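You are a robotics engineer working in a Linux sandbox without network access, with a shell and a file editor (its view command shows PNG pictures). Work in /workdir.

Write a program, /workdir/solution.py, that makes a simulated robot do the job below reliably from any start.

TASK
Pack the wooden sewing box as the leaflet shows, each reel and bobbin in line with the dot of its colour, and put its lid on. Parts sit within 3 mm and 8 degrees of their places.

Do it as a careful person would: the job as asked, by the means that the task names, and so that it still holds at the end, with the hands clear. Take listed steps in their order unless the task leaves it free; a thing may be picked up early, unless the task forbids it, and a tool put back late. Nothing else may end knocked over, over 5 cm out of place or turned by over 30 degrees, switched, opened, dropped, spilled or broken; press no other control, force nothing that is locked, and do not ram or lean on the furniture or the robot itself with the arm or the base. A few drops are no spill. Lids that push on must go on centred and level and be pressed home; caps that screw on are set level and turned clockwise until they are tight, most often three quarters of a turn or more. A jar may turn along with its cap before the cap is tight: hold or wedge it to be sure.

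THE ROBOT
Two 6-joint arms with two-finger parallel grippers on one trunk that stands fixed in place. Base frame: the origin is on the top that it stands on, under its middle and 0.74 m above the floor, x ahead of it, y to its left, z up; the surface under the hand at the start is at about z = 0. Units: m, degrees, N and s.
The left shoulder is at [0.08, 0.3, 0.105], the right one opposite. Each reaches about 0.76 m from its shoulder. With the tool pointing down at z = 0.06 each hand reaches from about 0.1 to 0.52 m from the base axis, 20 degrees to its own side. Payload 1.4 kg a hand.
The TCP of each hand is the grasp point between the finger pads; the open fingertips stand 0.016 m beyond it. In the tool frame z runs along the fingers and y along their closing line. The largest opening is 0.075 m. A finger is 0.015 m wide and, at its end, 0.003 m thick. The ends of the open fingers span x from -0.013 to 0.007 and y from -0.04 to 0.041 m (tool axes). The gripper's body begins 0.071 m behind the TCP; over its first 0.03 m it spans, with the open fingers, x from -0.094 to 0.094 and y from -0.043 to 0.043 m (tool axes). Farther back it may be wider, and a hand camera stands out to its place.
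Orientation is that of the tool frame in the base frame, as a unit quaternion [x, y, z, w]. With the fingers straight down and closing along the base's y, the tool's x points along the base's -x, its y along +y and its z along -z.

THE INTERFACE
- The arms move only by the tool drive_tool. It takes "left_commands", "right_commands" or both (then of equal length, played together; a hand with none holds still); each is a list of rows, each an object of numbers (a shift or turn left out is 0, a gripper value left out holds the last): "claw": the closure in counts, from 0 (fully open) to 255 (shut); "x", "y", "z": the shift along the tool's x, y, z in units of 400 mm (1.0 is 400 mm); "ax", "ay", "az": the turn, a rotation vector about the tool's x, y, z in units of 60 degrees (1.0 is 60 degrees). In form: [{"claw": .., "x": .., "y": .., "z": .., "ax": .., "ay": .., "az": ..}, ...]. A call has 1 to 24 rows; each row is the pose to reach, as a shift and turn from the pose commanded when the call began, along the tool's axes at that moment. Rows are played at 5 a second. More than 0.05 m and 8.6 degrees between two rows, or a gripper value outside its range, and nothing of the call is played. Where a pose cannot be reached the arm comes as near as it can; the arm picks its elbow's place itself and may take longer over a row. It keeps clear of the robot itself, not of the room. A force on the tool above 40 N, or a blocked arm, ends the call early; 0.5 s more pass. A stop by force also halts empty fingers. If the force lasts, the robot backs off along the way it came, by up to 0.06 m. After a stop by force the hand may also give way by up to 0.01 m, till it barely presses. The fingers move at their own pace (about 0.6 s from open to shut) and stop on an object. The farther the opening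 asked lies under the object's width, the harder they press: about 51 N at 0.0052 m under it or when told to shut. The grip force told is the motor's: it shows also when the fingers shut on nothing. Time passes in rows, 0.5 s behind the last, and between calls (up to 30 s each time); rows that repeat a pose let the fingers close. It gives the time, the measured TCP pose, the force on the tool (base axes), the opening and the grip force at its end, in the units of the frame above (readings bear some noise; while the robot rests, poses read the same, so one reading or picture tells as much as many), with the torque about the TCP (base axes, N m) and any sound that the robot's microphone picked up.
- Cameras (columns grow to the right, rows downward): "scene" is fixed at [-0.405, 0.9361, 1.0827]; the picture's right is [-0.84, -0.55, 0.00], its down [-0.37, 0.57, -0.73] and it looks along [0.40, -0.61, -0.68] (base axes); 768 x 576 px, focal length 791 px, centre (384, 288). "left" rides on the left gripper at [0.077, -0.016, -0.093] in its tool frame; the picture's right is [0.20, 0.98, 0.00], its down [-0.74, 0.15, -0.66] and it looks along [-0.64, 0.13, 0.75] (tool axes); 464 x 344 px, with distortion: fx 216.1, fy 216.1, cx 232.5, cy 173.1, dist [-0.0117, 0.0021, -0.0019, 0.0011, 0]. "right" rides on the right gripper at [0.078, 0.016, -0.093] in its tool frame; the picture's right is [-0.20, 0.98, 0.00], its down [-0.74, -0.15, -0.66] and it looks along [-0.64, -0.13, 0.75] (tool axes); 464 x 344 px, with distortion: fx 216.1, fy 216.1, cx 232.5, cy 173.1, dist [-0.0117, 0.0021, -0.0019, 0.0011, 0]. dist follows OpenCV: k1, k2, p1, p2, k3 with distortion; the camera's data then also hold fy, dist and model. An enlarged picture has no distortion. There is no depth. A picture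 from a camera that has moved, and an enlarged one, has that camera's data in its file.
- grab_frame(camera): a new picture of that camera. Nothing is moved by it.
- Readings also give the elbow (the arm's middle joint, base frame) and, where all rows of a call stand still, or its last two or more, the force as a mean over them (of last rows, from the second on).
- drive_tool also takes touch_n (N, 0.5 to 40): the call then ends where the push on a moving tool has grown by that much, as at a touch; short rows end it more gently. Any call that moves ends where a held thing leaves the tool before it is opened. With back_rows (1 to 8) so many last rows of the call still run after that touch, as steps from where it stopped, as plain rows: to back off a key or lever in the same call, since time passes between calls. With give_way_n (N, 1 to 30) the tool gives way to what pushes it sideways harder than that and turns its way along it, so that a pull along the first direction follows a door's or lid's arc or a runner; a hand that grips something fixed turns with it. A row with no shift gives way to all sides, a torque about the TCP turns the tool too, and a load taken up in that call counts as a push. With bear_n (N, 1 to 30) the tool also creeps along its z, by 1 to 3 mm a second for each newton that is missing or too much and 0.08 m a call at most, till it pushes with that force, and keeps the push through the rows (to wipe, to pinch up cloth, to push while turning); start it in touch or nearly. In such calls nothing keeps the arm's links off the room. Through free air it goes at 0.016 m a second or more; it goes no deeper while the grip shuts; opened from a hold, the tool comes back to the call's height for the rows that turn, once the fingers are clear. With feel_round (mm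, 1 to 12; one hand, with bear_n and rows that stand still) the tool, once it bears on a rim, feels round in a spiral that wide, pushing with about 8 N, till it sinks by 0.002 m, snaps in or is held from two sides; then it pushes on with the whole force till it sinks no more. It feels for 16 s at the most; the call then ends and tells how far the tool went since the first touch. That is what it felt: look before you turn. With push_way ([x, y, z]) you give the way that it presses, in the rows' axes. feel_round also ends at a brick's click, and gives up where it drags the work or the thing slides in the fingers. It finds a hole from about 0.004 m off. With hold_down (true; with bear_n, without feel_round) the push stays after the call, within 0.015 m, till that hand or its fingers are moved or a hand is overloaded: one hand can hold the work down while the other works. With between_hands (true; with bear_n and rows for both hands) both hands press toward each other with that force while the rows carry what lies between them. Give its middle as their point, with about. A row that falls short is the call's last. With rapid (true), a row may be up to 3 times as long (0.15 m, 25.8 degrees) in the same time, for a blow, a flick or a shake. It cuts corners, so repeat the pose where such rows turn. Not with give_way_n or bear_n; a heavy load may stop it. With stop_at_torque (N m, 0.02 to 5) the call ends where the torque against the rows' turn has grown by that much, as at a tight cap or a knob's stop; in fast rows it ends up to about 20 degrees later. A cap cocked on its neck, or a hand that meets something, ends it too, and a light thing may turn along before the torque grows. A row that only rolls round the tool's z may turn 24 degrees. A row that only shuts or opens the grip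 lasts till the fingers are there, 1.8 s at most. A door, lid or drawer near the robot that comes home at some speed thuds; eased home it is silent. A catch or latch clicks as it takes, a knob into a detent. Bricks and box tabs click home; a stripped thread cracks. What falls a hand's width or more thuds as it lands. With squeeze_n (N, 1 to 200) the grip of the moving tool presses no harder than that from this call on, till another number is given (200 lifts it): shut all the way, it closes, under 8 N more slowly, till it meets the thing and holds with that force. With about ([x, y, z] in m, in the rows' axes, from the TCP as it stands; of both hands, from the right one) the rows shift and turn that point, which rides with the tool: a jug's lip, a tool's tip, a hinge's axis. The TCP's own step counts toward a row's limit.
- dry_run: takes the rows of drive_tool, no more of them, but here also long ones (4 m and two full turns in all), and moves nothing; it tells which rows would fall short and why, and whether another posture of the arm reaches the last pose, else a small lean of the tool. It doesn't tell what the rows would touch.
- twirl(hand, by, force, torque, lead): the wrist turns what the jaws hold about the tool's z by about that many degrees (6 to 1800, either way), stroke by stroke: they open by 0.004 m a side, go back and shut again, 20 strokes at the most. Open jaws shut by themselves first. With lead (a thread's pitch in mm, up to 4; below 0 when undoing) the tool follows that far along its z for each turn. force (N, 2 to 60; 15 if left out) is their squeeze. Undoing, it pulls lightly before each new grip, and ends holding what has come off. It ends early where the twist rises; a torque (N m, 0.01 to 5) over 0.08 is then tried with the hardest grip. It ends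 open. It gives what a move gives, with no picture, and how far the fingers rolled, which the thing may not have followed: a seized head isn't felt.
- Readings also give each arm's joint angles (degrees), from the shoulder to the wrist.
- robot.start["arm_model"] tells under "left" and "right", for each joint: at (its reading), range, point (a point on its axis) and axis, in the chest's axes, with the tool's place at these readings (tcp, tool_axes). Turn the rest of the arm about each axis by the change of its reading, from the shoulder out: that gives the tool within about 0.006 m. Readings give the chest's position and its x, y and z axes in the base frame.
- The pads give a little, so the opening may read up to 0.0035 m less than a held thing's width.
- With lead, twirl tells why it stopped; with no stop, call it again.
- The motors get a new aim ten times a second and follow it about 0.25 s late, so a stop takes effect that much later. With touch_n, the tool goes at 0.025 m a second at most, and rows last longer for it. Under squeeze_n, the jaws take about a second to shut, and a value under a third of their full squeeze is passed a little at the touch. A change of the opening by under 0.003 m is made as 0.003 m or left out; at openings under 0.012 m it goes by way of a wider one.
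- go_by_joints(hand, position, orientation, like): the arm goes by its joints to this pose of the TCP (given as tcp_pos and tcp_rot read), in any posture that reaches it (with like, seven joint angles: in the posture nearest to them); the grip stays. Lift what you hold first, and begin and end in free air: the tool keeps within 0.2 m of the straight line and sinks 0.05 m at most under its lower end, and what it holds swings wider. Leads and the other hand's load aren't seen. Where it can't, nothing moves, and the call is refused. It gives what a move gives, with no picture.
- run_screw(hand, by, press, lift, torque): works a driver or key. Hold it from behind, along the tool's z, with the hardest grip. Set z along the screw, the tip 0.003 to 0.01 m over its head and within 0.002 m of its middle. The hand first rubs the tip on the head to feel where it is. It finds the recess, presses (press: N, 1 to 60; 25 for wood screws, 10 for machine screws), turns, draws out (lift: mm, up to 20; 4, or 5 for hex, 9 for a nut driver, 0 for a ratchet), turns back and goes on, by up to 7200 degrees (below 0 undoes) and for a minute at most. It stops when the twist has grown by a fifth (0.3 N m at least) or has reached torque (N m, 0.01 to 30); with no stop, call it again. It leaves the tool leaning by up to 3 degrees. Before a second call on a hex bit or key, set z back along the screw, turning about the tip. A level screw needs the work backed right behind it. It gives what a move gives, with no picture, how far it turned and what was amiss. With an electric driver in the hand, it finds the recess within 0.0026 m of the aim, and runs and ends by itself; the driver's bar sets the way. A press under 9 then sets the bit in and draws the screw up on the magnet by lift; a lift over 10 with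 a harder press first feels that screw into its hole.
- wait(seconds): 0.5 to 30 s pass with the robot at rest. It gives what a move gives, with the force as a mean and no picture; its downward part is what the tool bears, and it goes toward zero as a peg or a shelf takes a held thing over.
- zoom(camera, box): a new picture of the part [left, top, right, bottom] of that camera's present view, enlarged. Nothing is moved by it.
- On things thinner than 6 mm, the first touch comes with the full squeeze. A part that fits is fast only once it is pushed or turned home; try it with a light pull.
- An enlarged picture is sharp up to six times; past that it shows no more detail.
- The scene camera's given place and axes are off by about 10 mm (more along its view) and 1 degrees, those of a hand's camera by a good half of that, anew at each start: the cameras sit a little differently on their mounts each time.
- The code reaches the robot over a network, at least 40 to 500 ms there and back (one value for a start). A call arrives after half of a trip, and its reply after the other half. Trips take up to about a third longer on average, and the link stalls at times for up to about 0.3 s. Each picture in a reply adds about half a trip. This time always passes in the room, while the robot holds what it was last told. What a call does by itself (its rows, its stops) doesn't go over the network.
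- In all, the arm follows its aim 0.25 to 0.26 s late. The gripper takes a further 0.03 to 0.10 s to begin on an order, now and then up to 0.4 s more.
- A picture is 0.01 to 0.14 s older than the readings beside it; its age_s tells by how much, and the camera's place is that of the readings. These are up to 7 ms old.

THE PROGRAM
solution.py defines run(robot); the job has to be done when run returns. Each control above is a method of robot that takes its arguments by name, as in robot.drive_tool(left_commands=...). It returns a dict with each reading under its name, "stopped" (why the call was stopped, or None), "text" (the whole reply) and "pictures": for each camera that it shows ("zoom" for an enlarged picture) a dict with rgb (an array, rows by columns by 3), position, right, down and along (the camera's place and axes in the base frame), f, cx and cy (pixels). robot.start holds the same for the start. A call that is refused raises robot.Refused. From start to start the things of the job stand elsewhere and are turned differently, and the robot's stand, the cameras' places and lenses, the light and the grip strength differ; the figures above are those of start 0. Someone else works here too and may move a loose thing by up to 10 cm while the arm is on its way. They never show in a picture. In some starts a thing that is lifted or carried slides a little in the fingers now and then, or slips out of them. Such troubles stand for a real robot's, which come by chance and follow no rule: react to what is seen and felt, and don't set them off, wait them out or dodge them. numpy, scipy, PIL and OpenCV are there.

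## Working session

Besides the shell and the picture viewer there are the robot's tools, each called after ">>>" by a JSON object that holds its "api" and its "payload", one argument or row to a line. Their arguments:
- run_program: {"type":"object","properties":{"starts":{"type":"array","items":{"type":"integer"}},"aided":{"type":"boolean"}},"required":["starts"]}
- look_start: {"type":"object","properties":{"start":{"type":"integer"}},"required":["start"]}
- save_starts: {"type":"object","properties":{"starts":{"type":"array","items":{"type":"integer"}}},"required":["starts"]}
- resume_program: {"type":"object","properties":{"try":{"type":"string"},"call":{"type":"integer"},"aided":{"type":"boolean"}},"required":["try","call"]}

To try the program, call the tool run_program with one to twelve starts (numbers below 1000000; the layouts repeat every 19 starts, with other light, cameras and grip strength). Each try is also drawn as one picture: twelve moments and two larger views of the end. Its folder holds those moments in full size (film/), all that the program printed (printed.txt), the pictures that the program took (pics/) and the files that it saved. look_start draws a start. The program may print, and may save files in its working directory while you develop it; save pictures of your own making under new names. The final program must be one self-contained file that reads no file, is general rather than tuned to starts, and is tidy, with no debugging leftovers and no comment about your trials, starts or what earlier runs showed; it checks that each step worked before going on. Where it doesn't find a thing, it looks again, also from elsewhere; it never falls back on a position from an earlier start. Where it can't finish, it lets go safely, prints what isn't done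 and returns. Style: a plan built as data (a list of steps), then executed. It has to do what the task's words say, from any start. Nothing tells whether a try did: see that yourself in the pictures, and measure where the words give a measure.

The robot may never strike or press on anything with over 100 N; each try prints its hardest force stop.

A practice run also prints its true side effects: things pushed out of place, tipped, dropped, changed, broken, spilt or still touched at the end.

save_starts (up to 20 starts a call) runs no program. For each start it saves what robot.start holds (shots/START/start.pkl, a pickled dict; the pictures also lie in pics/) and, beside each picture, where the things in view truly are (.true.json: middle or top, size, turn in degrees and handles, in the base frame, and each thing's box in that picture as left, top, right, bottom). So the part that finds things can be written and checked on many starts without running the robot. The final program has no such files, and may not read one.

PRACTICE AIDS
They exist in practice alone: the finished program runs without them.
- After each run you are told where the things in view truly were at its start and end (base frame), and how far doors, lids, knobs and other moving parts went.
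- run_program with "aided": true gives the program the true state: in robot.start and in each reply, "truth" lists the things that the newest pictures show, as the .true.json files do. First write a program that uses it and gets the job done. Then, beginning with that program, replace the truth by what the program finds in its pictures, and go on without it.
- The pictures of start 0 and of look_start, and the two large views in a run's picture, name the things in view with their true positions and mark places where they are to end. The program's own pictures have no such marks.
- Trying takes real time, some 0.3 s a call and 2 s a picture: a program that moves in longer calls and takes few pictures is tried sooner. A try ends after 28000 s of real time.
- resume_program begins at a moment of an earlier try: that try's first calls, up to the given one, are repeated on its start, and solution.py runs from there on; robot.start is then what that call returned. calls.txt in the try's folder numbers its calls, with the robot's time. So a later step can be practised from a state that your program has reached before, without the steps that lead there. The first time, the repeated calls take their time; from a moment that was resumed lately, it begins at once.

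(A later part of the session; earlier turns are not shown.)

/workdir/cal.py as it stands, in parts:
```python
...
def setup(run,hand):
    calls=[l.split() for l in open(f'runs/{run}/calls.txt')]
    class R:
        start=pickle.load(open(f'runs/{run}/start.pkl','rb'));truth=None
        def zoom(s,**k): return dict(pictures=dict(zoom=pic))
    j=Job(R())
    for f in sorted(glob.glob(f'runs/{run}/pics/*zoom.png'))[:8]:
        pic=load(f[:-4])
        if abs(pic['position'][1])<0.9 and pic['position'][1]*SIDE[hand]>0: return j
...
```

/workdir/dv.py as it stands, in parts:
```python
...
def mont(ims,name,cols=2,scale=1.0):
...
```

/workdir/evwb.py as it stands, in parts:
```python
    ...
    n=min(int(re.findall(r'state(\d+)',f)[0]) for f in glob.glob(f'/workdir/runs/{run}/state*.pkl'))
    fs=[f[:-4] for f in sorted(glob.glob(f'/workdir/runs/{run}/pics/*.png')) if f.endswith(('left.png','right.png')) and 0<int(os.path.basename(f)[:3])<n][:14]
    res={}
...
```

>>> {"api": "run_program", "payload": {
  "starts": [2014,2018,2021,2022,2023,2024,2025,2026,2028,2030,2031,2032],
  "aided": true
}}

```text
start 2014: the program ran to its end; ended at 1553 s after 903 calls; force stops 0; side effects: none; picture: runs/039_start2014/film.png
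truly, at the start (base frame, m): wooden sewing box middle [0.365, 0.13, 0.034], turned -90.0 degrees; cotton reel middle [0.512, -0.3, 0.022], turned -55.0 degrees; plastic bobbin middle [0.106, -0.069, 0.006], turned 118.0 degrees; cotton reel middle [0.375, -0.258, 0.028], turned -90.0 degrees; plastic bobbin middle [0.381, -0.162, 0.012], turned 155.0 degrees; cotton reel middle [0.415, -0.055, 0.028], turned 77.0 degrees; plastic bobbin middle [0.266, -0.224, 0.012], turned -117.0 degrees; cotton reel middle [0.414, -0.109, 0.028], turned 5.0 degrees; plastic bobbin middle [0.045, -0.155, 0.006], turned -145.0 degrees; cotton reel middle [0.435, -0.258, 0.028], turned -90.0 degrees; plastic bobbin middle [0.315, -0.258, 0.012], turned -90.0 degrees; pink tape measure middle [0.275, -0.077, 0.015], turned 57.0 degrees; green pincushion middle [0.315, -0.196, 0.026], turned -90.0 degrees; brass thimble middle [0.335, -0.035, 0.011], turned -16.0 degrees; purple needle tube middle [0.393, -0.208, 0.032], turned 159.0 degrees; blue marking chalk middle [0.375, -0.072, 0.026], turned -90.0 degrees
truly, at the end (base frame, m): wooden sewing box middle [0.365, 0.13, 0.034], turned -90.0 degrees; sewing box lid middle [0.365, 0.13, 0.08], turned 90.0 degrees; parts board middle [0.338, 0.44, 0.005], turned -93.0 degrees; parts board middle [0.365, -0.164, 0.01], turned -90.0 degrees; yellow t-shirt middle [0.362, 0.741, 0.032], its own corners (two of the hem, then the upper outer ends) [[0.441, 0.745, 0.001], [0.369, 0.737, 0.001], [0.313, 0.839, 0.001], [0.417, 0.664, 0.001]], the middle of its top edge [0.278, 0.764, 0.005], 20% lying open; folded blue t-shirt middle [0.105, 0.86, 0.031], turned -89.0 degrees; folded blue t-shirt middle [0.115, 0.864, 0.01], turned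 -91.0 degrees
put in the needle tube: the right arm was stopped: stopped in row 3 (right hand): the held thing left the tool; the commanded pose is now the measured one
put in the needle tube: the box is not seen where it was
put in the needle tube: the box is not seen where it was
put in the needle tube: the box is not seen where it was
put the lid on: the left arm was stopped: stopped in row 6 (left hand): the held thing left the tool; the commanded pose is now the measured one
The sewing box is packed and its lid is on.

start 2018: the program ran to its end; ended at 1361 s after 892 calls; force stops 0; side effects: none; picture: runs/039_start2018/film.png
truly, at the start (base frame, m): wooden sewing box middle [0.303, 0.236, 0.034], turned 157.0 degrees; cotton reel middle [0.435, -0.096, 0.028], turned -90.0 degrees; plastic bobbin middle [0.257, -0.014, 0.012], turned -123.0 degrees; cotton reel middle [0.374, -0.184, 0.028], turned -135.0 degrees; plastic bobbin middle [0.315, -0.034, 0.012], turned -90.0 degrees; cotton reel middle [0.385, -0.064, 0.028], turned 148.0 degrees; plastic bobbin middle [0.13, 0.016, 0.006], turned -82.0 degrees; cotton reel middle [0.309, -0.174, 0.028], turned 120.0 degrees; plastic bobbin middle [0.138, -0.035, 0.006], turned 156.0 degrees; cotton reel middle [0.435, -0.158, 0.028], turned -90.0 degrees; plastic bobbin middle [0.313, 0.02, 0.012], turned -22.0 degrees; pink tape measure middle [0.056, -0.091, 0.009], turned -8.0 degrees; green pincushion middle [0.315, -0.096, 0.026], turned -90.0 degrees; brass thimble middle [0.508, -0.209, 0.008], turned -1.0 degrees; purple needle tube middle [0.389, -0.129, 0.032], turned 165.0 degrees; blue marking chalk middle [0.375, 0.028, 0.026], turned -90.0 degrees
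truly, at the end (base frame, m): wooden sewing box middle [0.302, 0.238, 0.034], turned 154.0 degrees; sewing box lid middle [0.302, 0.237, 0.08], turned 154.0 degrees; parts board middle [0.34, 0.54, 0.005], turned -92.0 degrees; parts board middle [0.365, -0.065, 0.01], turned -90.0 degrees
put the bobbins on their pins: no grip fits the white bobbin
put the bobbins on their pins: the left arm did not get there
put the bobbins on their pins: no grip fits the white bobbin
put the bobbins on their pins: no grip fits the white bobbin
The sewing box is packed and its lid is on.

start 2021: the program ran to its end; ended at 1046 s after 712 calls; force stops 0; side effects: none; picture: runs/039_start2021/film.png
truly, at the start (base frame, m): wooden sewing box middle [0.294, 0.098, 0.034], turned 157.0 degrees; cotton reel middle [0.435, -0.246, 0.028], turned -90.0 degrees; plastic bobbin middle [0.293, -0.198, 0.012], turned -120.0 degrees; cotton reel middle [0.379, -0.329, 0.028], turned -54.0 degrees; plastic bobbin middle [0.506, -0.348, 0.006], turned -4.0 degrees; cotton reel middle [0.435, -0.122, 0.028], turned -90.0 degrees; plastic bobbin middle [0.26, -0.148, 0.012], turned 58.0 degrees; cotton reel middle [0.381, -0.223, 0.028], turned 119.0 degrees; plastic bobbin middle [0.08, -0.159, 0.006], turned -80.0 degrees; cotton reel middle [0.435, -0.308, 0.028], turned -90.0 degrees; plastic bobbin middle [0.38, -0.268, 0.012], turned 3.0 degrees; pink tape measure middle [0.169, -0.111, 0.009], turned 161.0 degrees; green pincushion middle [0.313, -0.278, 0.026], turned -52.0 degrees; brass thimble middle [0.329, -0.098, 0.017], turned -93.0 degrees; purple needle tube middle [0.389, -0.168, 0.032], turned 147.0 degrees; blue marking chalk middle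 [0.375, -0.122, 0.026], turned -90.0 degrees
truly, at the end (base frame, m): wooden sewing box middle [0.296, 0.103, 0.034], turned 158.0 degrees; sewing box lid middle [0.297, 0.103, 0.08], turned -22.0 degrees; parts board middle [0.332, 0.413, 0.005], turned -99.0 degrees; parts board middle [0.365, -0.215, 0.01], turned -90.0 degrees; yellow t-shirt middle [0.362, 0.691, 0.032], its own corners (two of the hem, then the upper outer ends) [[0.441, 0.695, 0.001], [0.369, 0.687, 0.001], [0.313, 0.789, 0.001], [0.417, 0.614, 0.001]], the middle of its top edge [0.278, 0.714, 0.005], 20% lying open; folded blue t-shirt middle [0.105, 0.81, 0.031], turned -89.0 degrees; folded blue t-shirt middle [0.115, 0.814, 0.01], turned -91.0 degrees
put the reels on their pegs: the yellow reel is not seen where it was
The sewing box is packed and its lid is on.

start 2022: the program ran to its end; ended at 1341 s after 831 calls; force stops 0; side effects: none; picture: runs/039_start2022/film.png
truly, at the start (base frame, m): wooden sewing box middle [0.339, 0.235, 0.034], turned -93.0 degrees; cotton reel middle [0.435, -0.096, 0.028], turned -90.0 degrees; plastic bobbin middle [0.064, -0.085, 0.006], turned 148.0 degrees; cotton reel middle [0.374, -0.183, 0.028], turned -179.0 degrees; plastic bobbin middle [0.426, -0.138, 0.012], turned -73.0 degrees; cotton reel middle [0.435, 0.028, 0.028], turned -90.0 degrees; plastic bobbin middle [0.165, -0.074, 0.006], turned 116.0 degrees; cotton reel middle [0.435, -0.034, 0.028], turned -90.0 degrees; plastic bobbin middle [0.199, 0.05, 0.006], turned -155.0 degrees; cotton reel middle [0.474, -0.22, 0.015], turned 178.0 degrees; plastic bobbin middle [0.315, -0.158, 0.012], turned -90.0 degrees; pink tape measure middle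 [0.127, 0.008, 0.009], turned -153.0 degrees; green pincushion middle [0.315, -0.096, 0.026], turned -90.0 degrees; brass thimble middle [0.494, 0.081, 0.008], turned 1.0 degrees; purple needle tube middle [0.375, -0.034, 0.032], turned -90.0 degrees; blue marking chalk middle [0.375, 0.028, 0.026], turned -90.0 degrees
truly, at the end (base frame, m): wooden sewing box middle [0.335, 0.231, 0.034], turned -94.0 degrees; sewing box lid middle [0.336, 0.23, 0.08], turned 86.0 degrees; parts board middle [0.345, 0.529, 0.005], turned -83.0 degrees; parts board middle [0.366, -0.063, 0.01], turned -90.0 degrees
put the reels on their pegs: the blue reel is not seen where it was
put the bobbins on their pins: the fingers missed the black bobbin
put in the pincushion, the thimble and the chalk: no grip fits the thimble
put in the pincushion, the thimble and the chalk: no grip fits the thimble
The sewing box is packed and its lid is on.

start 2023: the program ran to its end; ended at 1358 s after 737 calls; force stops 0; side effects: none; picture: runs/039_start2023/film.png
truly, at the start (base frame, m): wooden sewing box middle [0.341, 0.245, 0.034], turned -10.0 degrees; cotton reel middle [0.494, -0.202, 0.022], turned 165.0 degrees; plastic bobbin middle [0.246, -0.07, 0.012], turned -171.0 degrees; cotton reel middle [0.37, -0.182, 0.028], turned 153.0 degrees; plastic bobbin middle [0.52, -0.069, 0.006], turned -68.0 degrees; cotton reel middle [0.411, 0.028, 0.028], turned -3.0 degrees; plastic bobbin middle [0.131, -0.112, 0.006], turned 128.0 degrees; cotton reel middle [0.422, -0.07, 0.028], turned -85.0 degrees; plastic bobbin middle [0.249, -0.199, 0.006], turned 145.0 degrees; cotton reel middle [0.435, -0.158, 0.028], turned -90.0 degrees; plastic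 bobbin middle [0.315, -0.158, 0.012], turned -90.0 degrees; pink tape measure middle [0.263, 0.058, 0.015], turned 103.0 degrees; green pincushion middle [0.315, -0.096, 0.026], turned -90.0 degrees; brass thimble middle [0.517, -0.018, 0.011], turned -42.0 degrees; purple needle tube middle [0.375, -0.034, 0.032], turned -90.0 degrees; blue marking chalk middle [0.375, 0.028, 0.026], turned -90.0 degrees
truly, at the end (base frame, m): wooden sewing box middle [0.341, 0.243, 0.034], turned -9.0 degrees; sewing box lid middle [0.342, 0.243, 0.08], turned -9.0 degrees; parts board middle [0.328, 0.52, 0.005], turned -93.0 degrees; parts board middle [0.366, -0.065, 0.01], turned -90.0 degrees
put the reels on their pegs: the blue reel is not seen where it was
The sewing box is packed and its lid is on.

start 2024: the program ran to its end; ended at 1643 s after 1094 calls; force stops 0; side effects: none; picture: runs/039_start2024/film.png
truly, at the start (base frame, m): wooden sewing box middle [0.311, 0.233, 0.034], turned -174.0 degrees; cotton reel middle [0.435, -0.096, 0.028], turned -90.0 degrees; plastic bobbin middle [0.092, -0.167, 0.006], turned -73.0 degrees; cotton reel middle [0.38, -0.199, 0.025], turned 71.0 degrees; plastic bobbin middle [0.513, -0.192, 0.006], turned -67.0 degrees; cotton reel middle [0.435, 0.028, 0.028], turned -90.0 degrees; plastic bobbin middle [0.121, 0.012, 0.006], turned 14.0 degrees; cotton reel middle [0.401, -0.031, 0.028], turned 11.0 degrees; plastic bobbin middle [0.118, -0.121, 0.006], turned -111.0 degrees; cotton reel middle [0.439, -0.146, 0.028], turned 5.0 degrees; plastic bobbin middle [0.431, -0.19, 0.01], turned -19.0 degrees; pink tape measure middle [0.29, 0.025, 0.015], turned -90.0 degrees; green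 pincushion middle [0.301, -0.095, 0.026], turned -17.0 degrees; purple needle tube middle [0.353, -0.044, 0.032], turned 176.0 degrees; blue marking chalk middle [0.375, 0.028, 0.026], turned -90.0 degrees; wooden divider middle [0.487, -0.065, 0.031], turned 0.0 degrees
truly, at the end (base frame, m): wooden sewing box middle [0.31, 0.235, 0.034], turned -174.0 degrees; sewing box lid middle [0.31, 0.235, 0.08], turned 6.0 degrees; parts board middle [0.311, 0.567, 0.005], turned -96.0 degrees; parts board middle [0.367, -0.065, 0.01], turned -90.0 degrees
put the reels on their pegs: the yellow reel does not go in
put the bobbins on their pins: the white bobbin is not seen where it was
put in the pincushion, the thimble and the chalk: the fingers missed the chalk
put in the pincushion, the thimble and the chalk: the fingers missed the chalk
put in the pincushion, the thimble and the chalk: the fingers missed the chalk
put in the pincushion, the thimble and the chalk: the fingers missed the chalk
The sewing box is packed and its lid is on.

start 2025: the program ran to its end; ended at 1124 s after 767 calls; force stops 0; side effects: none; picture: runs/039_start2025/film.png
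truly, at the start (base frame, m): wooden sewing box middle [0.349, 0.232, 0.034], turned -82.0 degrees; cotton reel middle [0.368, -0.082, 0.028], turned -76.0 degrees; plastic bobbin middle [0.267, -0.017, 0.012], turned -5.0 degrees; cotton reel middle [0.375, -0.176, 0.028], turned -21.0 degrees; plastic bobbin middle [0.518, -0.079, 0.006], turned 98.0 degrees; cotton reel middle [0.424, 0.048, 0.028], turned 160.0 degrees; plastic bobbin middle [0.147, -0.119, 0.006], turned 60.0 degrees; cotton reel middle [0.435, -0.034, 0.028], turned -90.0 degrees; plastic bobbin middle [0.095, -0.151, 0.006], turned -15.0 degrees; cotton reel middle [0.435, -0.158, 0.028], turned -90.0 degrees; plastic bobbin middle [0.315, -0.158, 0.012], turned -90.0 degrees; pink tape measure middle [0.149, 0.061, 0.009], turned 25.0 degrees; green pincushion middle [0.315, -0.096, 0.026], turned -90.0 degrees; brass thimble middle [0.484, -0.181, 0.017], turned 65.0 degrees; purple needle tube middle [0.492, 0.046, 0.032], turned -125.0 degrees; blue marking chalk middle [0.375, 0.028, 0.026], turned -90.0 degrees
truly, at the end (base frame, m): wooden sewing box middle [0.348, 0.232, 0.034], turned -82.0 degrees; sewing box lid middle [0.349, 0.232, 0.08], turned -82.0 degrees; parts board middle [0.319, 0.565, 0.005], turned -73.0 degrees; parts board middle [0.365, -0.065, 0.01], turned -90.0 degrees
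put the reels on their pegs: the yellow reel is not seen where it was
put the bobbins on their pins: the left arm fell short
put the bobbins on their pins: the black bobbin is not seen where it was
The sewing box is packed and its lid is on.

start 2026: the program ran to its end; ended at 2133 s after 1213 calls; force stops 0; side effects: none; picture: runs/039_start2026/film.png
truly, at the start (base frame, m): wooden sewing box middle [0.332, 0.1, 0.034], turned -176.0 degrees; cotton reel middle [0.435, -0.196, 0.028], turned -90.0 degrees; plastic bobbin middle [0.264, -0.093, 0.012], turned 89.0 degrees; cotton reel middle [0.375, -0.258, 0.028], turned -90.0 degrees; plastic bobbin middle [0.328, -0.038, 0.009], turned -42.0 degrees; cotton reel middle [0.435, -0.072, 0.028], turned -90.0 degrees; plastic bobbin middle [0.287, -0.264, 0.012], turned 164.0 degrees; cotton reel middle [0.439, -0.147, 0.028], turned 54.0 degrees; plastic bobbin middle [0.214, -0.062, 0.006], turned -1.0 degrees; cotton reel middle [0.435, -0.258, 0.028], turned -90.0 degrees; plastic bobbin middle [0.514, -0.298, 0.006], turned -179.0 degrees; pink tape measure middle [0.075, -0.114, 0.009], turned -21.0 degrees; green pincushion middle [0.315, -0.196, 0.026], turned -90.0 degrees; brass thimble middle [0.363, -0.165, 0.017], turned -21.0 degrees; purple needle tube middle [0.52, -0.24, 0.026], turned -94.0 degrees; blue marking chalk middle [0.375, -0.072, 0.026], turned -90.0 degrees
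truly, at the end (base frame, m): wooden sewing box middle [0.332, 0.1, 0.034], turned -176.0 degrees; cotton reel middle [0.443, 0.058, 0.03], turned -94.0 degrees; plastic bobbin middle [0.436, 0.163, 0.038], turned 140.0 degrees; cotton reel middle [0.406, 0.055, 0.03], turned -94.0 degrees; plastic bobbin middle [0.4, 0.161, 0.038], turned -71.0 degrees; cotton reel middle [0.37, 0.053, 0.03], turned -134.0 degrees; plastic bobbin middle [0.362, 0.158, 0.038], turned -87.0 degrees; cotton reel middle [0.332, 0.05, 0.03], turned -25.0 degrees; plastic bobbin middle [0.325, 0.156, 0.038], turned 5.0 degrees; cotton reel middle [0.295, 0.047, 0.03], turned -20.0 degrees; plastic bobbin middle [0.288, 0.153, 0.038], turned -22.0 degrees; pink tape measure middle [0.366, 0.105, 0.017], turned -8.0 degrees; green pincushion middle [0.155, -0.109, 0.021], turned 19.0 degrees; brass thimble middle [0.232, 0.088, 0.037], turned -12.0 degrees; purple needle tube middle [0.52, -0.24, 0.026], turned -94.0 degrees; blue marking chalk middle [0.228, 0.155, 0.028], turned 4.0 degrees
put the bobbins on their pins: the black bobbin is not seen where it was
put in the pincushion, the thimble and the chalk: the left arm was stopped: stopped in row 9 (left hand): the held thing left the tool; the commanded pose is now the measured one
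put in the pincushion, the thimble and the chalk: the pincushion is not to be seen
put in the pincushion, the thimble and the chalk: the pincushion is not to be seen
put in the pincushion, the thimble and the chalk: the pincushion is not to be seen
put in the pincushion, the thimble and the chalk: the pincushion is not to be seen
put in the pincushion, the thimble and the chalk: the pincushion is not to be seen
put in the pincushion, the thimble and the chalk: the pincushion is not to be seen
put in the pincushion, the thimble and the chalk: the pincushion is not to be seen
put in the pincushion, the thimble and the chalk: the pincushion could not be packed
Not done: put in the pincushion, the thimble and the chalk; put in the needle tube; slide the divider in; check the packed box; put the lid on; check the lid

start 2028: the program ran to its end; ended at 1070 s after 751 calls; force stops 0; side effects: none; picture: runs/039_start2028/film.png
truly, at the start (base frame, m): wooden sewing box middle [0.319, 0.226, 0.034], turned 13.0 degrees; cotton reel middle [0.385, -0.092, 0.028], turned 167.0 degrees; plastic bobbin middle [0.21, -0.085, 0.006], turned 134.0 degrees; cotton reel middle [0.331, -0.042, 0.028], turned 140.0 degrees; plastic bobbin middle [0.32, -0.191, 0.01], turned -70.0 degrees; cotton reel middle [0.432, 0.091, 0.015], turned -7.0 degrees; plastic bobbin middle [0.148, 0.004, 0.006], turned 4.0 degrees; cotton reel middle [0.435, -0.034, 0.028], turned -90.0 degrees; plastic bobbin middle [0.178, 0.056, 0.006], turned -177.0 degrees; cotton reel middle [0.37, -0.175, 0.028], turned 146.0 degrees; plastic bobbin middle [0.478, 0.061, 0.01], turned -104.0 degrees; pink tape measure middle [0.29, 0.025, 0.015], turned -90.0 degrees; green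 pincushion middle [0.315, -0.096, 0.026], turned -90.0 degrees; brass thimble middle [0.393, -0.024, 0.017], turned 139.0 degrees; purple needle tube middle [0.519, -0.091, 0.026], turned -43.0 degrees; blue marking chalk middle [0.375, 0.028, 0.026], turned -90.0 degrees
truly, at the end (base frame, m): wooden sewing box middle [0.32, 0.223, 0.034], turned 13.0 degrees; sewing box lid middle [0.321, 0.223, 0.08], turned 13.0 degrees; parts board middle [0.348, 0.515, 0.005], turned -95.0 degrees; parts board middle [0.365, -0.065, 0.01], turned -90.0 degrees
put the bobbins on their pins: the black bobbin is not seen where it was
The sewing box is packed and its lid is on.

start 2030: the program ran to its end; ended at 1336 s after 789 calls; force stops 0; side effects: none; picture: runs/039_start2030/film.png
truly, at the start (base frame, m): wooden sewing box middle [0.383, 0.14, 0.034], turned -88.0 degrees; cotton reel middle [0.435, -0.196, 0.028], turned -90.0 degrees; plastic bobbin middle [0.111, -0.11, 0.006], turned -138.0 degrees; cotton reel middle [0.353, -0.302, 0.025], turned -174.0 degrees; plastic bobbin middle [0.338, -0.127, 0.012], turned -25.0 degrees; cotton reel middle [0.435, -0.072, 0.028], turned -90.0 degrees; plastic bobbin middle [0.286, -0.133, 0.012], turned -53.0 degrees; cotton reel middle [0.435, -0.134, 0.028], turned -90.0 degrees; plastic bobbin middle [0.106, -0.051, 0.006], turned 23.0 degrees; cotton reel middle [0.47, -0.321, 0.015], turned -172.0 degrees; plastic bobbin middle [0.306, -0.278, 0.012], turned 1.0 degrees; pink tape measure middle [0.18, -0.049, 0.009], turned 170.0 degrees; green pincushion middle [0.315, -0.196, 0.026], turned -90.0 degrees; brass thimble middle [0.346, -0.257, 0.017], turned 115.0 degrees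; purple needle tube middle [0.415, -0.033, 0.026], turned -154.0 degrees; blue marking chalk middle [0.375, -0.072, 0.026], turned -90.0 degrees
truly, at the end (base frame, m): wooden sewing box middle [0.38, 0.139, 0.034], turned -89.0 degrees; sewing box lid middle [0.38, 0.138, 0.08], turned -89.0 degrees; parts board middle [0.358, 0.453, 0.005], turned -92.0 degrees; parts board middle [0.364, -0.165, 0.01], turned -90.0 degrees; yellow t-shirt middle [0.362, 0.741, 0.032], its own corners (two of the hem, then the upper outer ends) [[0.441, 0.745, 0.001], [0.369, 0.737, 0.001], [0.313, 0.839, 0.001], [0.417, 0.664, 0.001]], the middle of its top edge [0.278, 0.764, 0.005], 20% lying open
put the reels on their pegs: the black reel is not seen where it was
put the lid on: the left arm was stopped: stopped in row 3 (left hand): the held thing left the tool; the commanded pose is now the measured one
The sewing box is packed and its lid is on.

start 2031: the program ran to its end; ended at 1284 s after 827 calls; force stops 0; side effects: none; picture: runs/039_start2031/film.png
truly, at the start (base frame, m): wooden sewing box middle [0.315, 0.142, 0.034], turned -91.0 degrees; cotton reel middle [0.385, -0.196, 0.028], turned -90.0 degrees; plastic bobbin middle [0.127, -0.045, 0.006], turned 91.0 degrees; cotton reel middle [0.325, -0.258, 0.028], turned -90.0 degrees; plastic bobbin middle [0.423, -0.047, 0.012], turned -34.0 degrees; cotton reel middle [0.374, -0.024, 0.026], turned -16.0 degrees; plastic bobbin middle [0.106, -0.171, 0.006], turned 157.0 degrees; cotton reel middle [0.332, -0.215, 0.028], turned 177.0 degrees; plastic bobbin middle [0.232, -0.047, 0.012], turned -37.0 degrees; cotton reel middle [0.38, -0.241, 0.028], turned -10.0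 degrees; plastic bobbin middle [0.252, -0.11, 0.012], turned -88.0 degrees; pink tape measure middle [0.029, -0.122, 0.009], turned -118.0 degrees; green pincushion middle [0.265, -0.196, 0.026], turned -90.0 degrees; brass thimble middle [0.433, -0.303, 0.008], turned -173.0 degrees; purple needle tube middle [0.372, -0.147, 0.032], turned -167.0 degrees; blue marking chalk middle [0.325, -0.072, 0.026], turned -90.0 degrees
truly, at the end (base frame, m): wooden sewing box middle [0.315, 0.14, 0.034], turned -91.0 degrees; sewing box lid middle [0.316, 0.139, 0.08], turned -91.0 degrees; parts board middle [0.286, 0.448, 0.005], turned -84.0 degrees; parts board middle [0.315, -0.165, 0.01], turned -90.0 degrees; yellow t-shirt middle [0.312, 0.741, 0.032], its own corners (two of the hem, then the upper outer ends) [[0.391, 0.745, 0.001], [0.319, 0.737, 0.001], [0.263, 0.839, 0.001], [0.367, 0.664, 0.001]], the middle of its top edge [0.228, 0.764, 0.005], 20% lying open
The sewing box is packed and its lid is on.

start 2032: the program ran to its end; ended at 1042 s after 784 calls; force stops 0; side effects: none; picture: runs/039_start2032/film.png
truly, at the start (base frame, m): wooden sewing box middle [0.393, 0.13, 0.034], turned -87.0 degrees; cotton reel middle [0.435, -0.196, 0.028], turned -90.0 degrees; plastic bobbin middle [0.279, -0.299, 0.006], turned 93.0 degrees; cotton reel middle [0.376, -0.186, 0.028], turned -75.0 degrees; plastic bobbin middle [0.315, -0.134, 0.012], turned -90.0 degrees; cotton reel middle [0.449, -0.055, 0.028], turned -125.0 degrees; plastic bobbin middle [0.257, -0.162, 0.012], turned -92.0 degrees; cotton reel middle [0.435, -0.134, 0.028], turned -90.0 degrees; plastic bobbin middle [0.041, -0.09, 0.006], turned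 -102.0 degrees; cotton reel middle [0.433, -0.303, 0.025], turned -145.0 degrees; plastic bobbin middle [0.315, -0.258, 0.012], turned -90.0 degrees; pink tape measure middle [0.29, -0.075, 0.015], turned -90.0 degrees; green pincushion middle [0.315, -0.196, 0.026], turned -90.0 degrees; brass thimble middle [0.49, -0.298, 0.011], turned 49.0 degrees; purple needle tube middle [0.375, -0.134, 0.032], turned -90.0 degrees; blue marking chalk middle [0.375, -0.072, 0.026], turned -90.0 degrees
truly, at the end (base frame, m): wooden sewing box middle [0.392, 0.128, 0.034], turned -87.0 degrees; sewing box lid middle [0.393, 0.128, 0.08], turned -87.0 degrees; parts board middle [0.334, 0.473, 0.005], turned -70.0 degrees; parts board middle [0.364, -0.165, 0.01], turned -90.0 degrees; yellow t-shirt middle [0.362, 0.741, 0.032], its own corners (two of the hem, then the upper outer ends) [[0.441, 0.745, 0.001], [0.369, 0.737, 0.001], [0.313, 0.839, 0.001], [0.417, 0.664, 0.001]], the middle of its top edge [0.278, 0.764, 0.005], 20% lying open; folded blue t-shirt middle [0.105, 0.86, 0.031], turned -89.0 degrees; folded blue t-shirt middle [0.115, 0.864, 0.01], turned -91.0 degrees
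The sewing box is packed and its lid is on.
```

```bash
cd /workdir && export OMP_NUM_THREADS=1 && awk '/^pincushion/{f=1} f' runs/039_start2026/dev.txt | grep -v DRY | cut -c1-170 | grep -v "^  in \|hover" | head -90
```

```text
pincushion 515 1015 1274
    0.86/0.78 0.88/0.77 seen 1.00 study [ 1.2 -1.8 -0.2] tilt 0.0 TRUE [ 0.7  1.2 -0. ] t0
  take left cost 4.6 room 56.5 above -0.3
  down [-1.8  0.6 -7.5] [ 0.  -0.1  0.1  0.   0.1  0. ]
  grip 38.9 40.0 [-2.3  2.5 -1.6]
    0.92/0.83 0.92/0.84 seen 1.00 load [-2.7  0.6 -1.7] [-0.1 -0.6  0. ] TRUE [ 0.7  2.8 -2.9] t1
  put cost 9.0 room 17.0 False [150. -60.   0.]
    0.91/0.83 0.91/0.83 seen 1.00 load [ 0.1 -0.1 -0.1] [ 0.1  0.2 -0.1] TRUE [ 0.9  2.9 -1.8] t7
  stop 4.660937291998672
pincushion 536 1058 1315
    0.90/0.67 0.90/0.70 seen 1.00 study [-0.2  2.4 -0.4] tilt 0.2 TRUE [1.  1.  0.1] t0
  take left cost 4.4 room 16.6 above -0.4
  down [ 0.8  1.  -2.3] [-0.1 -0.2  0.1  0.1  0.3 -0.1]
  grip 38.9 40.0 [-0.1  0.3  0. ]
    0.91/0.85 0.91/0.83 seen 1.00 load [-2.   0.6 -1.1] [ 0.1 -0.6 -0.1] TRUE [ 0.1  2.8 -1.5] t0
  put cost 9.0 room 20.1 False [150. -60.   0.]
    0.91/0.84 0.91/0.83 seen 1.00 load [ 0.1 -0.   0.1] [ 0.   0.3 -0. ] TRUE [ 0.4  3.  -1.8] t7
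  stop 4.248013626469128
pincushion 557 1096 1357
    0.87/0.72 0.87/0.77 seen 1.00 study [ 0.4  1.3 -0.3] tilt 0.3 TRUE [0.  1.2 0. ] t0
  take left cost 4.4 room 15.6 above -0.3
  down [1.  0.1 0.1] [-0.1 -0.  -0.2  0.1  0.1 -0.1]
  grip 38.9 40.0 [2.  0.9 1.8]
    0.92/0.81 0.92/0.83 seen 1.00 load [-1.9  0.6 -0.9] [ 0.3 -0.4 -0.2] TRUE [ 1.2  3.2 -1.3] t0
  put cost 9.0 room 19.1 False [150. -60.   0.]
    0.91/0.79 0.91/0.79 seen 1.00 load [-0.1 -0.   0.2] [ 0.   0.2 -0. ] TRUE [ 0.2  2.6 -1.1] t7
  stop 4.341496698595453
pincushion 578 1134 1398
    0.87/0.70 0.88/0.69 seen 1.00 study [ 0.5 -0.4 -0.5] tilt 0.4 TRUE [0.9 1.  0.2] t0
  take left cost 4.4 room 15.6 above -0.5
  down [ 0.3 -1.3 -0.2] [-0.1 -0.1 -0.1  0.1  0.   0. ]
  grip 38.9 40.0 [2.5 1.3 1.8]
    0.91/0.81 0.91/0.80 seen 1.00 load [-2.2  0.6 -1. ] [ 0.4 -0.7 -0.3] TRUE [-0.9  2.9 -1.8] t0
  put cost 9.0 room 19.1 False [150. -60.   0.]
    0.92/0.82 0.92/0.81 seen 1.00 load [-0.  -0.   0.2] [ 0.   0.2 -0. ] TRUE [-0.   2.8 -1.1] t7
  stop 3.703334497471865
pincushion 599 1172 1439
    0.86/0.75 0.87/0.74 seen 1.00 study [ 0.8 -1.  -0.3] tilt 0.3 TRUE [ 0.5  1.7 -0. ] t0
  take left cost 4.4 room 14.1 above -0.3
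  down [ 0.3 -0.3 -1.1] [-0.1 -0.1 -0.2  0.1  0.1 -0. ]
  grip 38.5 40.0 [-0.8 -0.3  0.4]
    0.92/0.86 0.92/0.86 seen 0.99 load [-2.   0.6 -0.5] [ 0.1 -0.6 -0.1] TRUE [ 0.3  2.4 -1.5] t0
  put cost 8.7 room 0.0 True [235.4  41.2   8.6]
TROUBLE the left arm was stopped: stopped in row 9 (left hand): the held thing left the tool; the commanded pose is now the measured one 613
  landmark 0.87
pincushion 619 1211 1475
TROUBLE the pincushion is not to be seen 702
  landmark 0.88
pincushion 705 1346 1582
TROUBLE the pincushion is not to be seen 788
  landmark 0.88
pincushion 791 1479 1685
TROUBLE the pincushion is not to be seen 870
  landmark 0.88
pincushion 873 1606 1791
TROUBLE the pincushion is not to be seen 958
  landmark 0.88
pincushion 961 1741 1904
TROUBLE the pincushion is not to be seen 1038
  landmark 0.88
pincushion 1041 1866 1995
TROUBLE the pincushion is not to be seen 1120
  landmark 0.88
pincushion 1123 1994 2092
TROUBLE the pincushion is not to be seen 1208
  landmark 0.88
pincushion 1211 2128 2197
TROUBLE the pincushion could not be packed 1211
END ['put in the pincushion, the thimble and the chalk', 'put in the needle tube', 'slide the divider in', 'check the packed box', 'put the lid on', 'check the lid'] 1213
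```

```bash
cd /workdir && ls runs/039_start2026/pics | sed -n 1,400p | awk -F_ '$1>=612 && $1<=660' | tr '\n' ' '; grep -n "CUSHION\|THIMBLE" mod/shapes.py; cat dd.py | head -40; sed -n '/^class Kind/,/^def hand_balls/p;/^class Router/,$p' mod/planner.py
```

```text
224:CUSHION = lathe((0, 21.5, 20.25, 20.25, 0, 'beech'), *((z0, z1, r0, r1, 0, 'green') for (z0, r0), (z1, r1) in zip(DOME, DOME[1:])))
228:THIMBLE = lathe((0, 2, 9.1, 9.1, 7.5, 'brass'), (2, 4, 9.1, 8.5, 7.3, 'brass'), (4, 18, 8.5, 7.6, 6.5, 'brass'), (18, 21.1, 7.6, 6, 0, 'brass'),
from dv import *
from world import make_parts
PARTS={p.name:p for p in make_parts()}
def rd(path):
    v,name,T,st=pickle.load(open(path,'rb'))
        d=v;v=View.__new__(View);v.__dict__.update(d);v.maps={};v.rgb=cv2.imdecode(d['rgb'],-1);v.hidden=cv2.imdecode(d['hidden'],-1)
    v.rgb=v.rgb.astype(np.float32)
    others=[TABLE,STAND,POSTS,Body(LEAFLET,st['leaflet']),Body(box_shape(st['threads']),st['box']),Body(BOARD,st['board'])]+[Body(PARTS[n].kind.shape,t) for n,t in st['parts'].items() if n!=name]
    if v.name in SIDE: others+=[Body(PALM,v.tool),*fingers(v.tool,v.opening)]
    return v,PARTS[name],T,others,st
def pics(pats,name='a',cols=4,k=1,ov=True):
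    fs=[f for p in pats for f in sorted(glob.glob('/workdir/runs/'+p))];ims=[]
    for f in fs:
        v,p,T,o,st=rd(f)
        im=overlay(v,[Body(p.kind.shape,T)] if ov else [],o,k)
        cv2.putText(im,f.split('runs/')[1].replace('start','s')[:-4],(2,12),0,0.4,(255,0,255),1);ims.append(im)
    mont(ims,name,cols)
class Kind:
    """A sort of part. A hold is (height, spin, offset, width, dislike), in mm and degrees; spins is how often it looks
    the same in a turn about its axis, and flips about its side; set down askew by up to lean, it falls onto its foot;
    let go by drop above its seat, it slides home."""

    def __init__(self, shape, colour, holds, spins=24, flips=2, lean=18, drop=0):
        self.shape, self.colour, self.round, self.lean, self.drop = shape, colour, spins > 2, lean * DEG, drop * MM
        height, spin, offset, width, self.dislike = np.array(holds, float).T
        self.widths, self.offsets, self.lowest = width * MM, offset * MM, height.min() * MM
        self.spins = turn(Z, np.arange(spins) * 2 * np.pi / spins)
        self.flips = shift(*shape.centre) @ turn(Y, np.arange(flips) * 2 * np.pi / flips) @ shift(*-shape.centre)
        self.twins = (self.flips[:, None] @ self.spins).reshape(-1, 4, 4)
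        holds = turn(Z, spin * DEG) @ shift(offset * MM, 0, height * MM)
        self.grasps = self.twins @ (holds @ turn(Y, np.pi - TILTS)[:, None] @ shift(*-PINCH))[:, :, None]
        self.outline = shape.points[::1 + len(shape.points) // 150]

    def nearest(self, goal, T):
        """The pose most like T in which the part looks the same as it does at goal."""
        twins = goal @ self.twins
        best = twins[np.einsum('kij,ij', twins[:, :3, :3], T[:3, :3]).argmax()]
        R = best[:3, :3].T @ T[:3, :3]
        return best @ turn(Z, self.round * np.arctan2(R[Y, X] - R[X, Y], R[X, X] + R[Y, Y]))


def lopsided(offset):
    """How much a part is apt to cock on its way into its seat when it is held so far from its middle."""
    return (offset / 0.028) ** 4


def heights(width, *levels):
    return [(level, 0, 0, width, 0.25 * i) for i, level in enumerate(levels)]


@functools.cache
def hand_balls(opening):
class Router:
    """Plans one part's way to its goal, if need be over stops on the table, where the other hand or another grip takes over.
    With no goal, any stop far enough from where the part is will do. spare holds further poses where it may rest."""

    def __init__(self, belief, terrain, kind, goal, source, spare=()):
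        self.belief, self.terrain, self.kind, self.goal, self.source, self.spare = belief, terrain, kind, goal, source, spare
        self.stops, self.depth, self.onward = [], 0, {hand: np.full(kind.grasps.shape[:2], np.inf) for hand in SIDE}
        for hand, drop in itertools.product(SIDE, {0, kind.drop}) if goal is not None else ():
            self.onward[hand] = np.minimum(self.onward[hand], self.table(hand, shift(z=drop) @ goal) + (drop > 0) + lopsided(kind.offsets))

    def sights(self, T):
        """Points of the part that the hand's camera should see just before it is at pose T."""
        centre = self.kind.shape.centre
        return apply(shift(z=8 * MM) @ T, centre + 0.6 * (self.kind.shape.corners - centre))

    def strains(self, hand, T, grasps, gap=GAP):
        lift = self.terrain.lift(self.kind, T)
        both = [strain(self.belief, self.terrain, hand, T @ grasps[:, k], width, gap, lift, self.sights(T)) for k, width in enumerate(self.kind.widths)]
        return *np.stack(both, 2), lift

    def table(self, hand, T):
        """The least strain at a pose for each tilt and hold."""
        grasps = self.kind.grasps[:, :, :len(self.kind.spins) * (1 + (T[Z, Z] < 0.5 and len(self.kind.flips) > 1))]
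        return self.strains(hand, T, grasps, 0)[0].min(2)

    def rests(self, lying):
        """Poses on free parts of the table, well apart."""
        kind, rests = self.kind, [*self.spare]
        spots = shift(*np.array(list(itertools.product(np.arange(0.13, 0.4, 0.02), np.arange(-0.3, 0.3, 0.02)))).T)
        if lying:
            turns = turn(Z, np.arange(6) * np.pi / 3) @ shift(-kind.shape.centre[Z], 0, kind.shape.hi[X]) @ turn(Y, 90 * DEG)
        else:
            turns = turn(Z, np.arange(1 if kind.round else 6) * np.pi / 6)
        for R in turns:
            outline = apply(R, kind.outline) * (1, 1, 0) + (0, 0, MM)
            room = self.terrain.clearance(carry(spots, np.c_[outline, np.zeros(len(outline))]))
            merit = np.minimum(room, 0.05) - 0.2 * length(spots[:, :2, 3] - (0.2, 0))
            if self.goal is None:
                merit[length(spots[:, :2, 3] - self.source[:2, 3]) < 0.08] = -1
            for _ in range(5 if len(turns) == 1 else 2):
                k = np.where(room > 0.012, merit, -1).argmax()
                if room[k] > 0.012 and merit[k] > -1:
                    rests.append(spots[k] @ R)
                    merit[length(spots[:, :2, 3] - spots[k, :2, 3]) < 0.055] = -1
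        return rests

    def leans(self, T, anyhow=False):
        """By how many steps of tilt a part may be set down askew at a stop, and the dislike of each."""
        most = int(self.kind.lean / (6 * DEG) + 0.01) if T[Z, Z] > 0.5 else 0
        return [(k, 1.5 * (k / max(most, 1)) ** 2 if abs(k) <= most else 40 + abs(k)) for k in range(-15, 16) if abs(k) <= most or anyhow]

    def widen(self):
        """Adds stops where the part stands, and the next time stops where it lies."""
        self.depth += 1
        if self.depth == 1 or self.kind.round:
            self.stops += [[T, {hand: self.table(hand, T) for hand in SIDE}, np.inf] for T in self.rests(self.depth > 1)]
        for _ in range(2):
            for stop in self.stops:
                T, tables, _ = stop
                done = self.goal is None and T[Z, Z] > 0.5
                stop[2] = 0 if done else RELAY * (1 + (T[Z, Z] < 0.5)) + min((tables[h] + self.kind.dislike + self.onward[h]).min() for h in SIDE)
            for (T, tables, later), hand in itertools.product(self.stops, SIDE):
                for k, dislike in self.leans(T):
                    self.onward[hand] = np.minimum(self.onward[hand], np.roll(tables[hand], k, 0) + dislike + later)

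    def search(self, moves):
        while True:
            best = min(moves(), key=lambda move: move.cost, default=Move(np.inf))
            if best.cost < (RELAY + 1, 4 * RELAY, np.inf)[self.depth] or self.depth == 2:
                return best
            self.widen()

    def take(self, T, nearness=0.0):
        """The best grasp of the part at pose T; with nearness, one that needs little turning of the hand."""
        tools = T @ self.kind.grasps

        def moves():
            for hand, (cost, room, lift) in strains.items():
                total = cost + (self.onward[hand] + self.kind.dislike)[..., None] + nearness * self.turning(hand, tools)
                k = np.unravel_index(total.argmin(), total.shape)
                yield Move(total[k] + (GAP - gap) / MM * 3, hand, T, tools[k], self.kind.widths[k[1]], room[k], lift, gap)

        for gap in (GAP, LET_GO):
            strains = {hand: self.strains(hand, T, self.kind.grasps, gap) for hand in SIDE}
            if any(np.isfinite(cost).any() for cost, _, _ in strains.values()) and np.isfinite((best := self.search(moves)).cost):
                return best
        return Move(np.inf)

    def put(self, hand, grip, width, nearness=0.0):
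        """The best place to bring the part to, held at pose grip in the tool; if nothing else fits, it is set down anyhow."""
        def move(T, poses, dislike, final):
            drops = np.array([0, 2 * MM, 5 * MM]) + final * self.kind.drop * np.array([[0], [1]])
            lift, tools = self.terrain.lift(self.kind, T), shift(z=drops.reshape(-1, 1)) @ poses @ inv(grip)
            cost, room = strain(self.belief, self.terrain, hand, tools, width, 0, lift, self.sights(T))
            cost = cost + dislike + np.c_[[0, 1.5, 6, 1, 3, 8]] + nearness * self.turning(hand, tools)
            k = np.unravel_index(cost.argmin(), cost.shape)
            return Move(cost[k], hand, T, tools[k], width, max(room[k] - LET_GO, 0), lift, LET_GO, final, drops.flat[k[0]])

        def moves(anyhow=False):
            if self.goal is not None:
                yield move(self.goal, self.goal @ self.kind.twins, lopsided(apply(inv(grip), PINCH)[X] * (not self.kind.round)), True)
            for T, _, later in self.stops:
                for k, dislike in self.leans(T, anyhow):
                    poses = T @ self.kind.twins @ twist(np.r_[0, 0, 0, grip[Y, :3] * k * 6 * DEG], self.kind.shape.centre)
                    poses[:, Z, 3] += apply(T, self.kind.outline)[:, Z].min() - apply(poses, self.kind.outline)[..., Z].min(1)
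                    yield move(T, poses, dislike + min(later, 100), False)

        best = self.search(moves)
        return best if np.isfinite(best.cost) else self.search(functools.partial(moves, True))

    def turning(self, hand, tools):
        return np.sqrt(np.abs(3 - np.einsum('...ij,ij', tools[..., :3, :3], self.belief.tool(hand)[:3, :3])))
```

```bash
cd /workdir && ls runs/039_start2026/pics | grep -c png; ls runs/039_start2026/pics | grep png | tail -3; sed -n 612,640p runs/039_start2026/calls.txt | cut -c1-120; sed -n 218,233p mod/shapes.py; grep -n "def mont" -A12 dv.py
```

```text
355
989_left.png
994_left.png
999_left.png
612 1195.0 s dry_run
613 1198.5 s drive_tool
614 1199.7 s drive_tool
615 1201.2 s drive_tool
616 1202.2 s dry_run
617 1206.6 s drive_tool
618 1210.7 s drive_tool
619 1211.2 s zoom
620 1212.0 s zoom
621 1213.3 s dry_run
622 1216.7 s drive_tool
623 1217.8 s dry_run
624 1221.0 s drive_tool
625 1221.5 s grab_frame
626 1222.7 s dry_run
627 1225.3 s drive_tool
628 1225.8 s grab_frame
629 1226.9 s dry_run
630 1230.7 s drive_tool
631 1231.3 s grab_frame
632 1232.5 s dry_run
633 1236.1 s drive_tool
634 1236.6 s zoom
635 1237.9 s dry_run
636 1240.7 s drive_tool
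637 1241.2 s zoom
638 1242.1 s zoom
639 1244.0 s dry_run
640 1246.3 s drive_tool

def bobbin_shape(thread):
    return lathe((0, 0.8, 10.27, 10.27, 3.1, thread), (0.8, 10.8, 9.5, 9.5, 3.1, thread), (10.8, 11.6, 10.27, 10.27, 3.1, thread))


DOME = [(25.7 + 14.9 * np.sin(a), 19.5 * np.cos(a)) for a in np.linspace(-16.4, 88, 10) * DEG]
CUSHION = lathe((0, 21.5, 20.25, 20.25, 0, 'beech'), *((z0, z1, r0, r1, 0, 'green') for (z0, r0), (z1, r1) in zip(DOME, DOME[1:])))
TAPE = lathe((0, 2, 22, 24, 0, 'pink'), (2, 16, 24, 24, 0, 'pink'), (16, 18, 24, 22, 0, 'pink'), (18, 18.1, 7, 7, 0, 'white'))
TUBE = lathe((0, 1, 7, 7.9, 0, 'purple'), (1, 24, 7.9, 7.9, 0, 'purple'), (24, 28, 7.9, 7.9, 0, 'steel'), (28, 51, 7.9, 7.9, 0, 'purple'),
             (51, 52, 7.9, 7, 0, 'purple'))
THIMBLE = lathe((0, 2, 9.1, 9.1, 7.5, 'brass'), (2, 4, 9.1, 8.5, 7.3, 'brass'), (4, 18, 8.5, 7.6, 6.5, 'brass'), (18, 21.1, 7.6, 6, 0, 'brass'),
                (21.1, 22, 6, 0.1, 0, 'gold'))
CHALK = Shape([(-19.6, 19.6, -3.9, 3.9, 0, 39.8, 'chalk')], pitch=1.0)
DIVIDER = Shape([(-86.4, 86.4, -2.4, 2.4, 0, 50, 'beech')], pitch=1.5)
LID_BLOCKS = [(-129, 129, -86, 86, 0, 6, 'beech'), (-138, 138, -95, 95, 6, 12, 'lid'), (-29.6, 29.6, -8.6, 8.6, 12, 36.1, 'beech')]
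LID, PANEL, KNOB = Shape(LID_BLOCKS), Shape(LID_BLOCKS[:2]), Shape(LID_BLOCKS[2:])
5:def mont(ims,name,cols=2,scale=1.0):
6-    ims=[np.clip(np.asarray(i),0,255).astype(np.uint8) for i in ims]
7-    if scale!=1: ims=[cv2.resize(i,None,fx=scale,fy=scale,interpolation=cv2.INTER_AREA if scale<1 else cv2.INTER_CUBIC) for i in ims]
8-    h=max(i.shape[0] for i in ims);w=max(i.shape[1] for i in ims)
9-    W=np.zeros((h*((len(ims)+cols-1)//cols),w*cols,3),np.uint8)
10-    for k,i in enumerate(ims):
11-        if i.ndim==2: i=np.dstack([i]*3)
12-        W[(k//cols)*h:(k//cols)*h+i.shape[0],(k%cols)*w:(k%cols)*w+i.shape[1]]=i[...,:3]
13-    Image.fromarray(W).save('/workdir/v/'+name+'.png')
14-def overlay(view,bodies,others=(),k=1,col=(0,255,0),im=None):
15-    if im is None: im=cv2.resize(np.clip(view.rgb,0,255).astype(np.uint8),None,fx=k,fy=k,interpolation=cv2.INTER_CUBIC)
16-    for b in bodies:
17-        e=Edges(view,[b],[o for o in [*bodies,*others] if o is not b])
```

```bash
cd /workdir && python - <<'E'
from dv import *
import glob
fs=[glob.glob(f'runs/039_start2026/pics/{n}_*.png')[0] for n in (620,625,628,631)]
mont([np.array(Image.open(f).convert('RGB').resize((464,348))) for f in fs],'a',2)
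E
```

```text
Traceback (most recent call last):
  File "<stdin>", line 3, in <module>
IndexError: list index out of range
```

View /workdir/v/a.png

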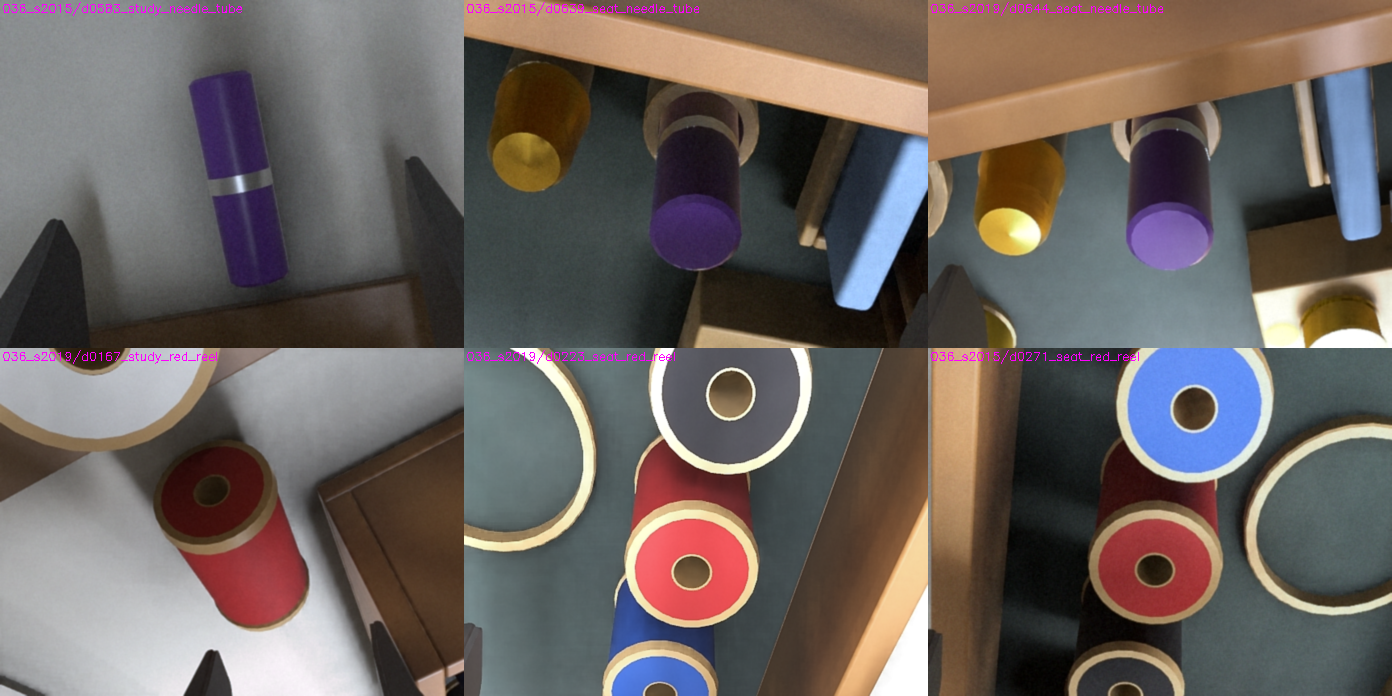

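```bash
cd /workdir && ls runs/039_start2026/pics | grep png | awk -F_ '$1+0>=600 && $1+0<=640' | tr '\n' ' '; cat > pm.py <<'E'
"""pm.py RUN FIRST COUNT [cols]: montage of the program's own pictures from picture number FIRST on"""
from dv import *
import glob,os
run,first,n=sys.argv[1],int(sys.argv[2]),int(sys.argv[3]);cols=int(sys.argv[4]) if len(sys.argv)>4 else 3
fs=sorted(glob.glob(f'runs/{run}/pics/*.png'),key=lambda f:int(os.path.basename(f).split('_')[0]))
calls=[int(l.split()[0]) for l in open(f'runs/{run}/calls.txt') if l.split()[-1] in('zoom','grab_frame')]
fs=fs[len(fs)-len(calls):];ims=[]
for c,f in [(c,f) for c,f in zip(calls,fs) if c>=first][:n]:
    im=np.array(Image.open(f).convert('RGB').resize((464,348)));cv2.putText(im,f'{c} {os.path.basename(f)}',(2,12),0,0.45,(255,0,255),1);ims.append(im)
mont(ims,'a',cols)
E
python pm.py 039_start2026 620 4 2
```

```text
601_zoom.png 606_zoom.png 615_left.png 616_zoom.png 623_zoom.png 627_zoom.png 636_left.png 637_zoom.png 
```

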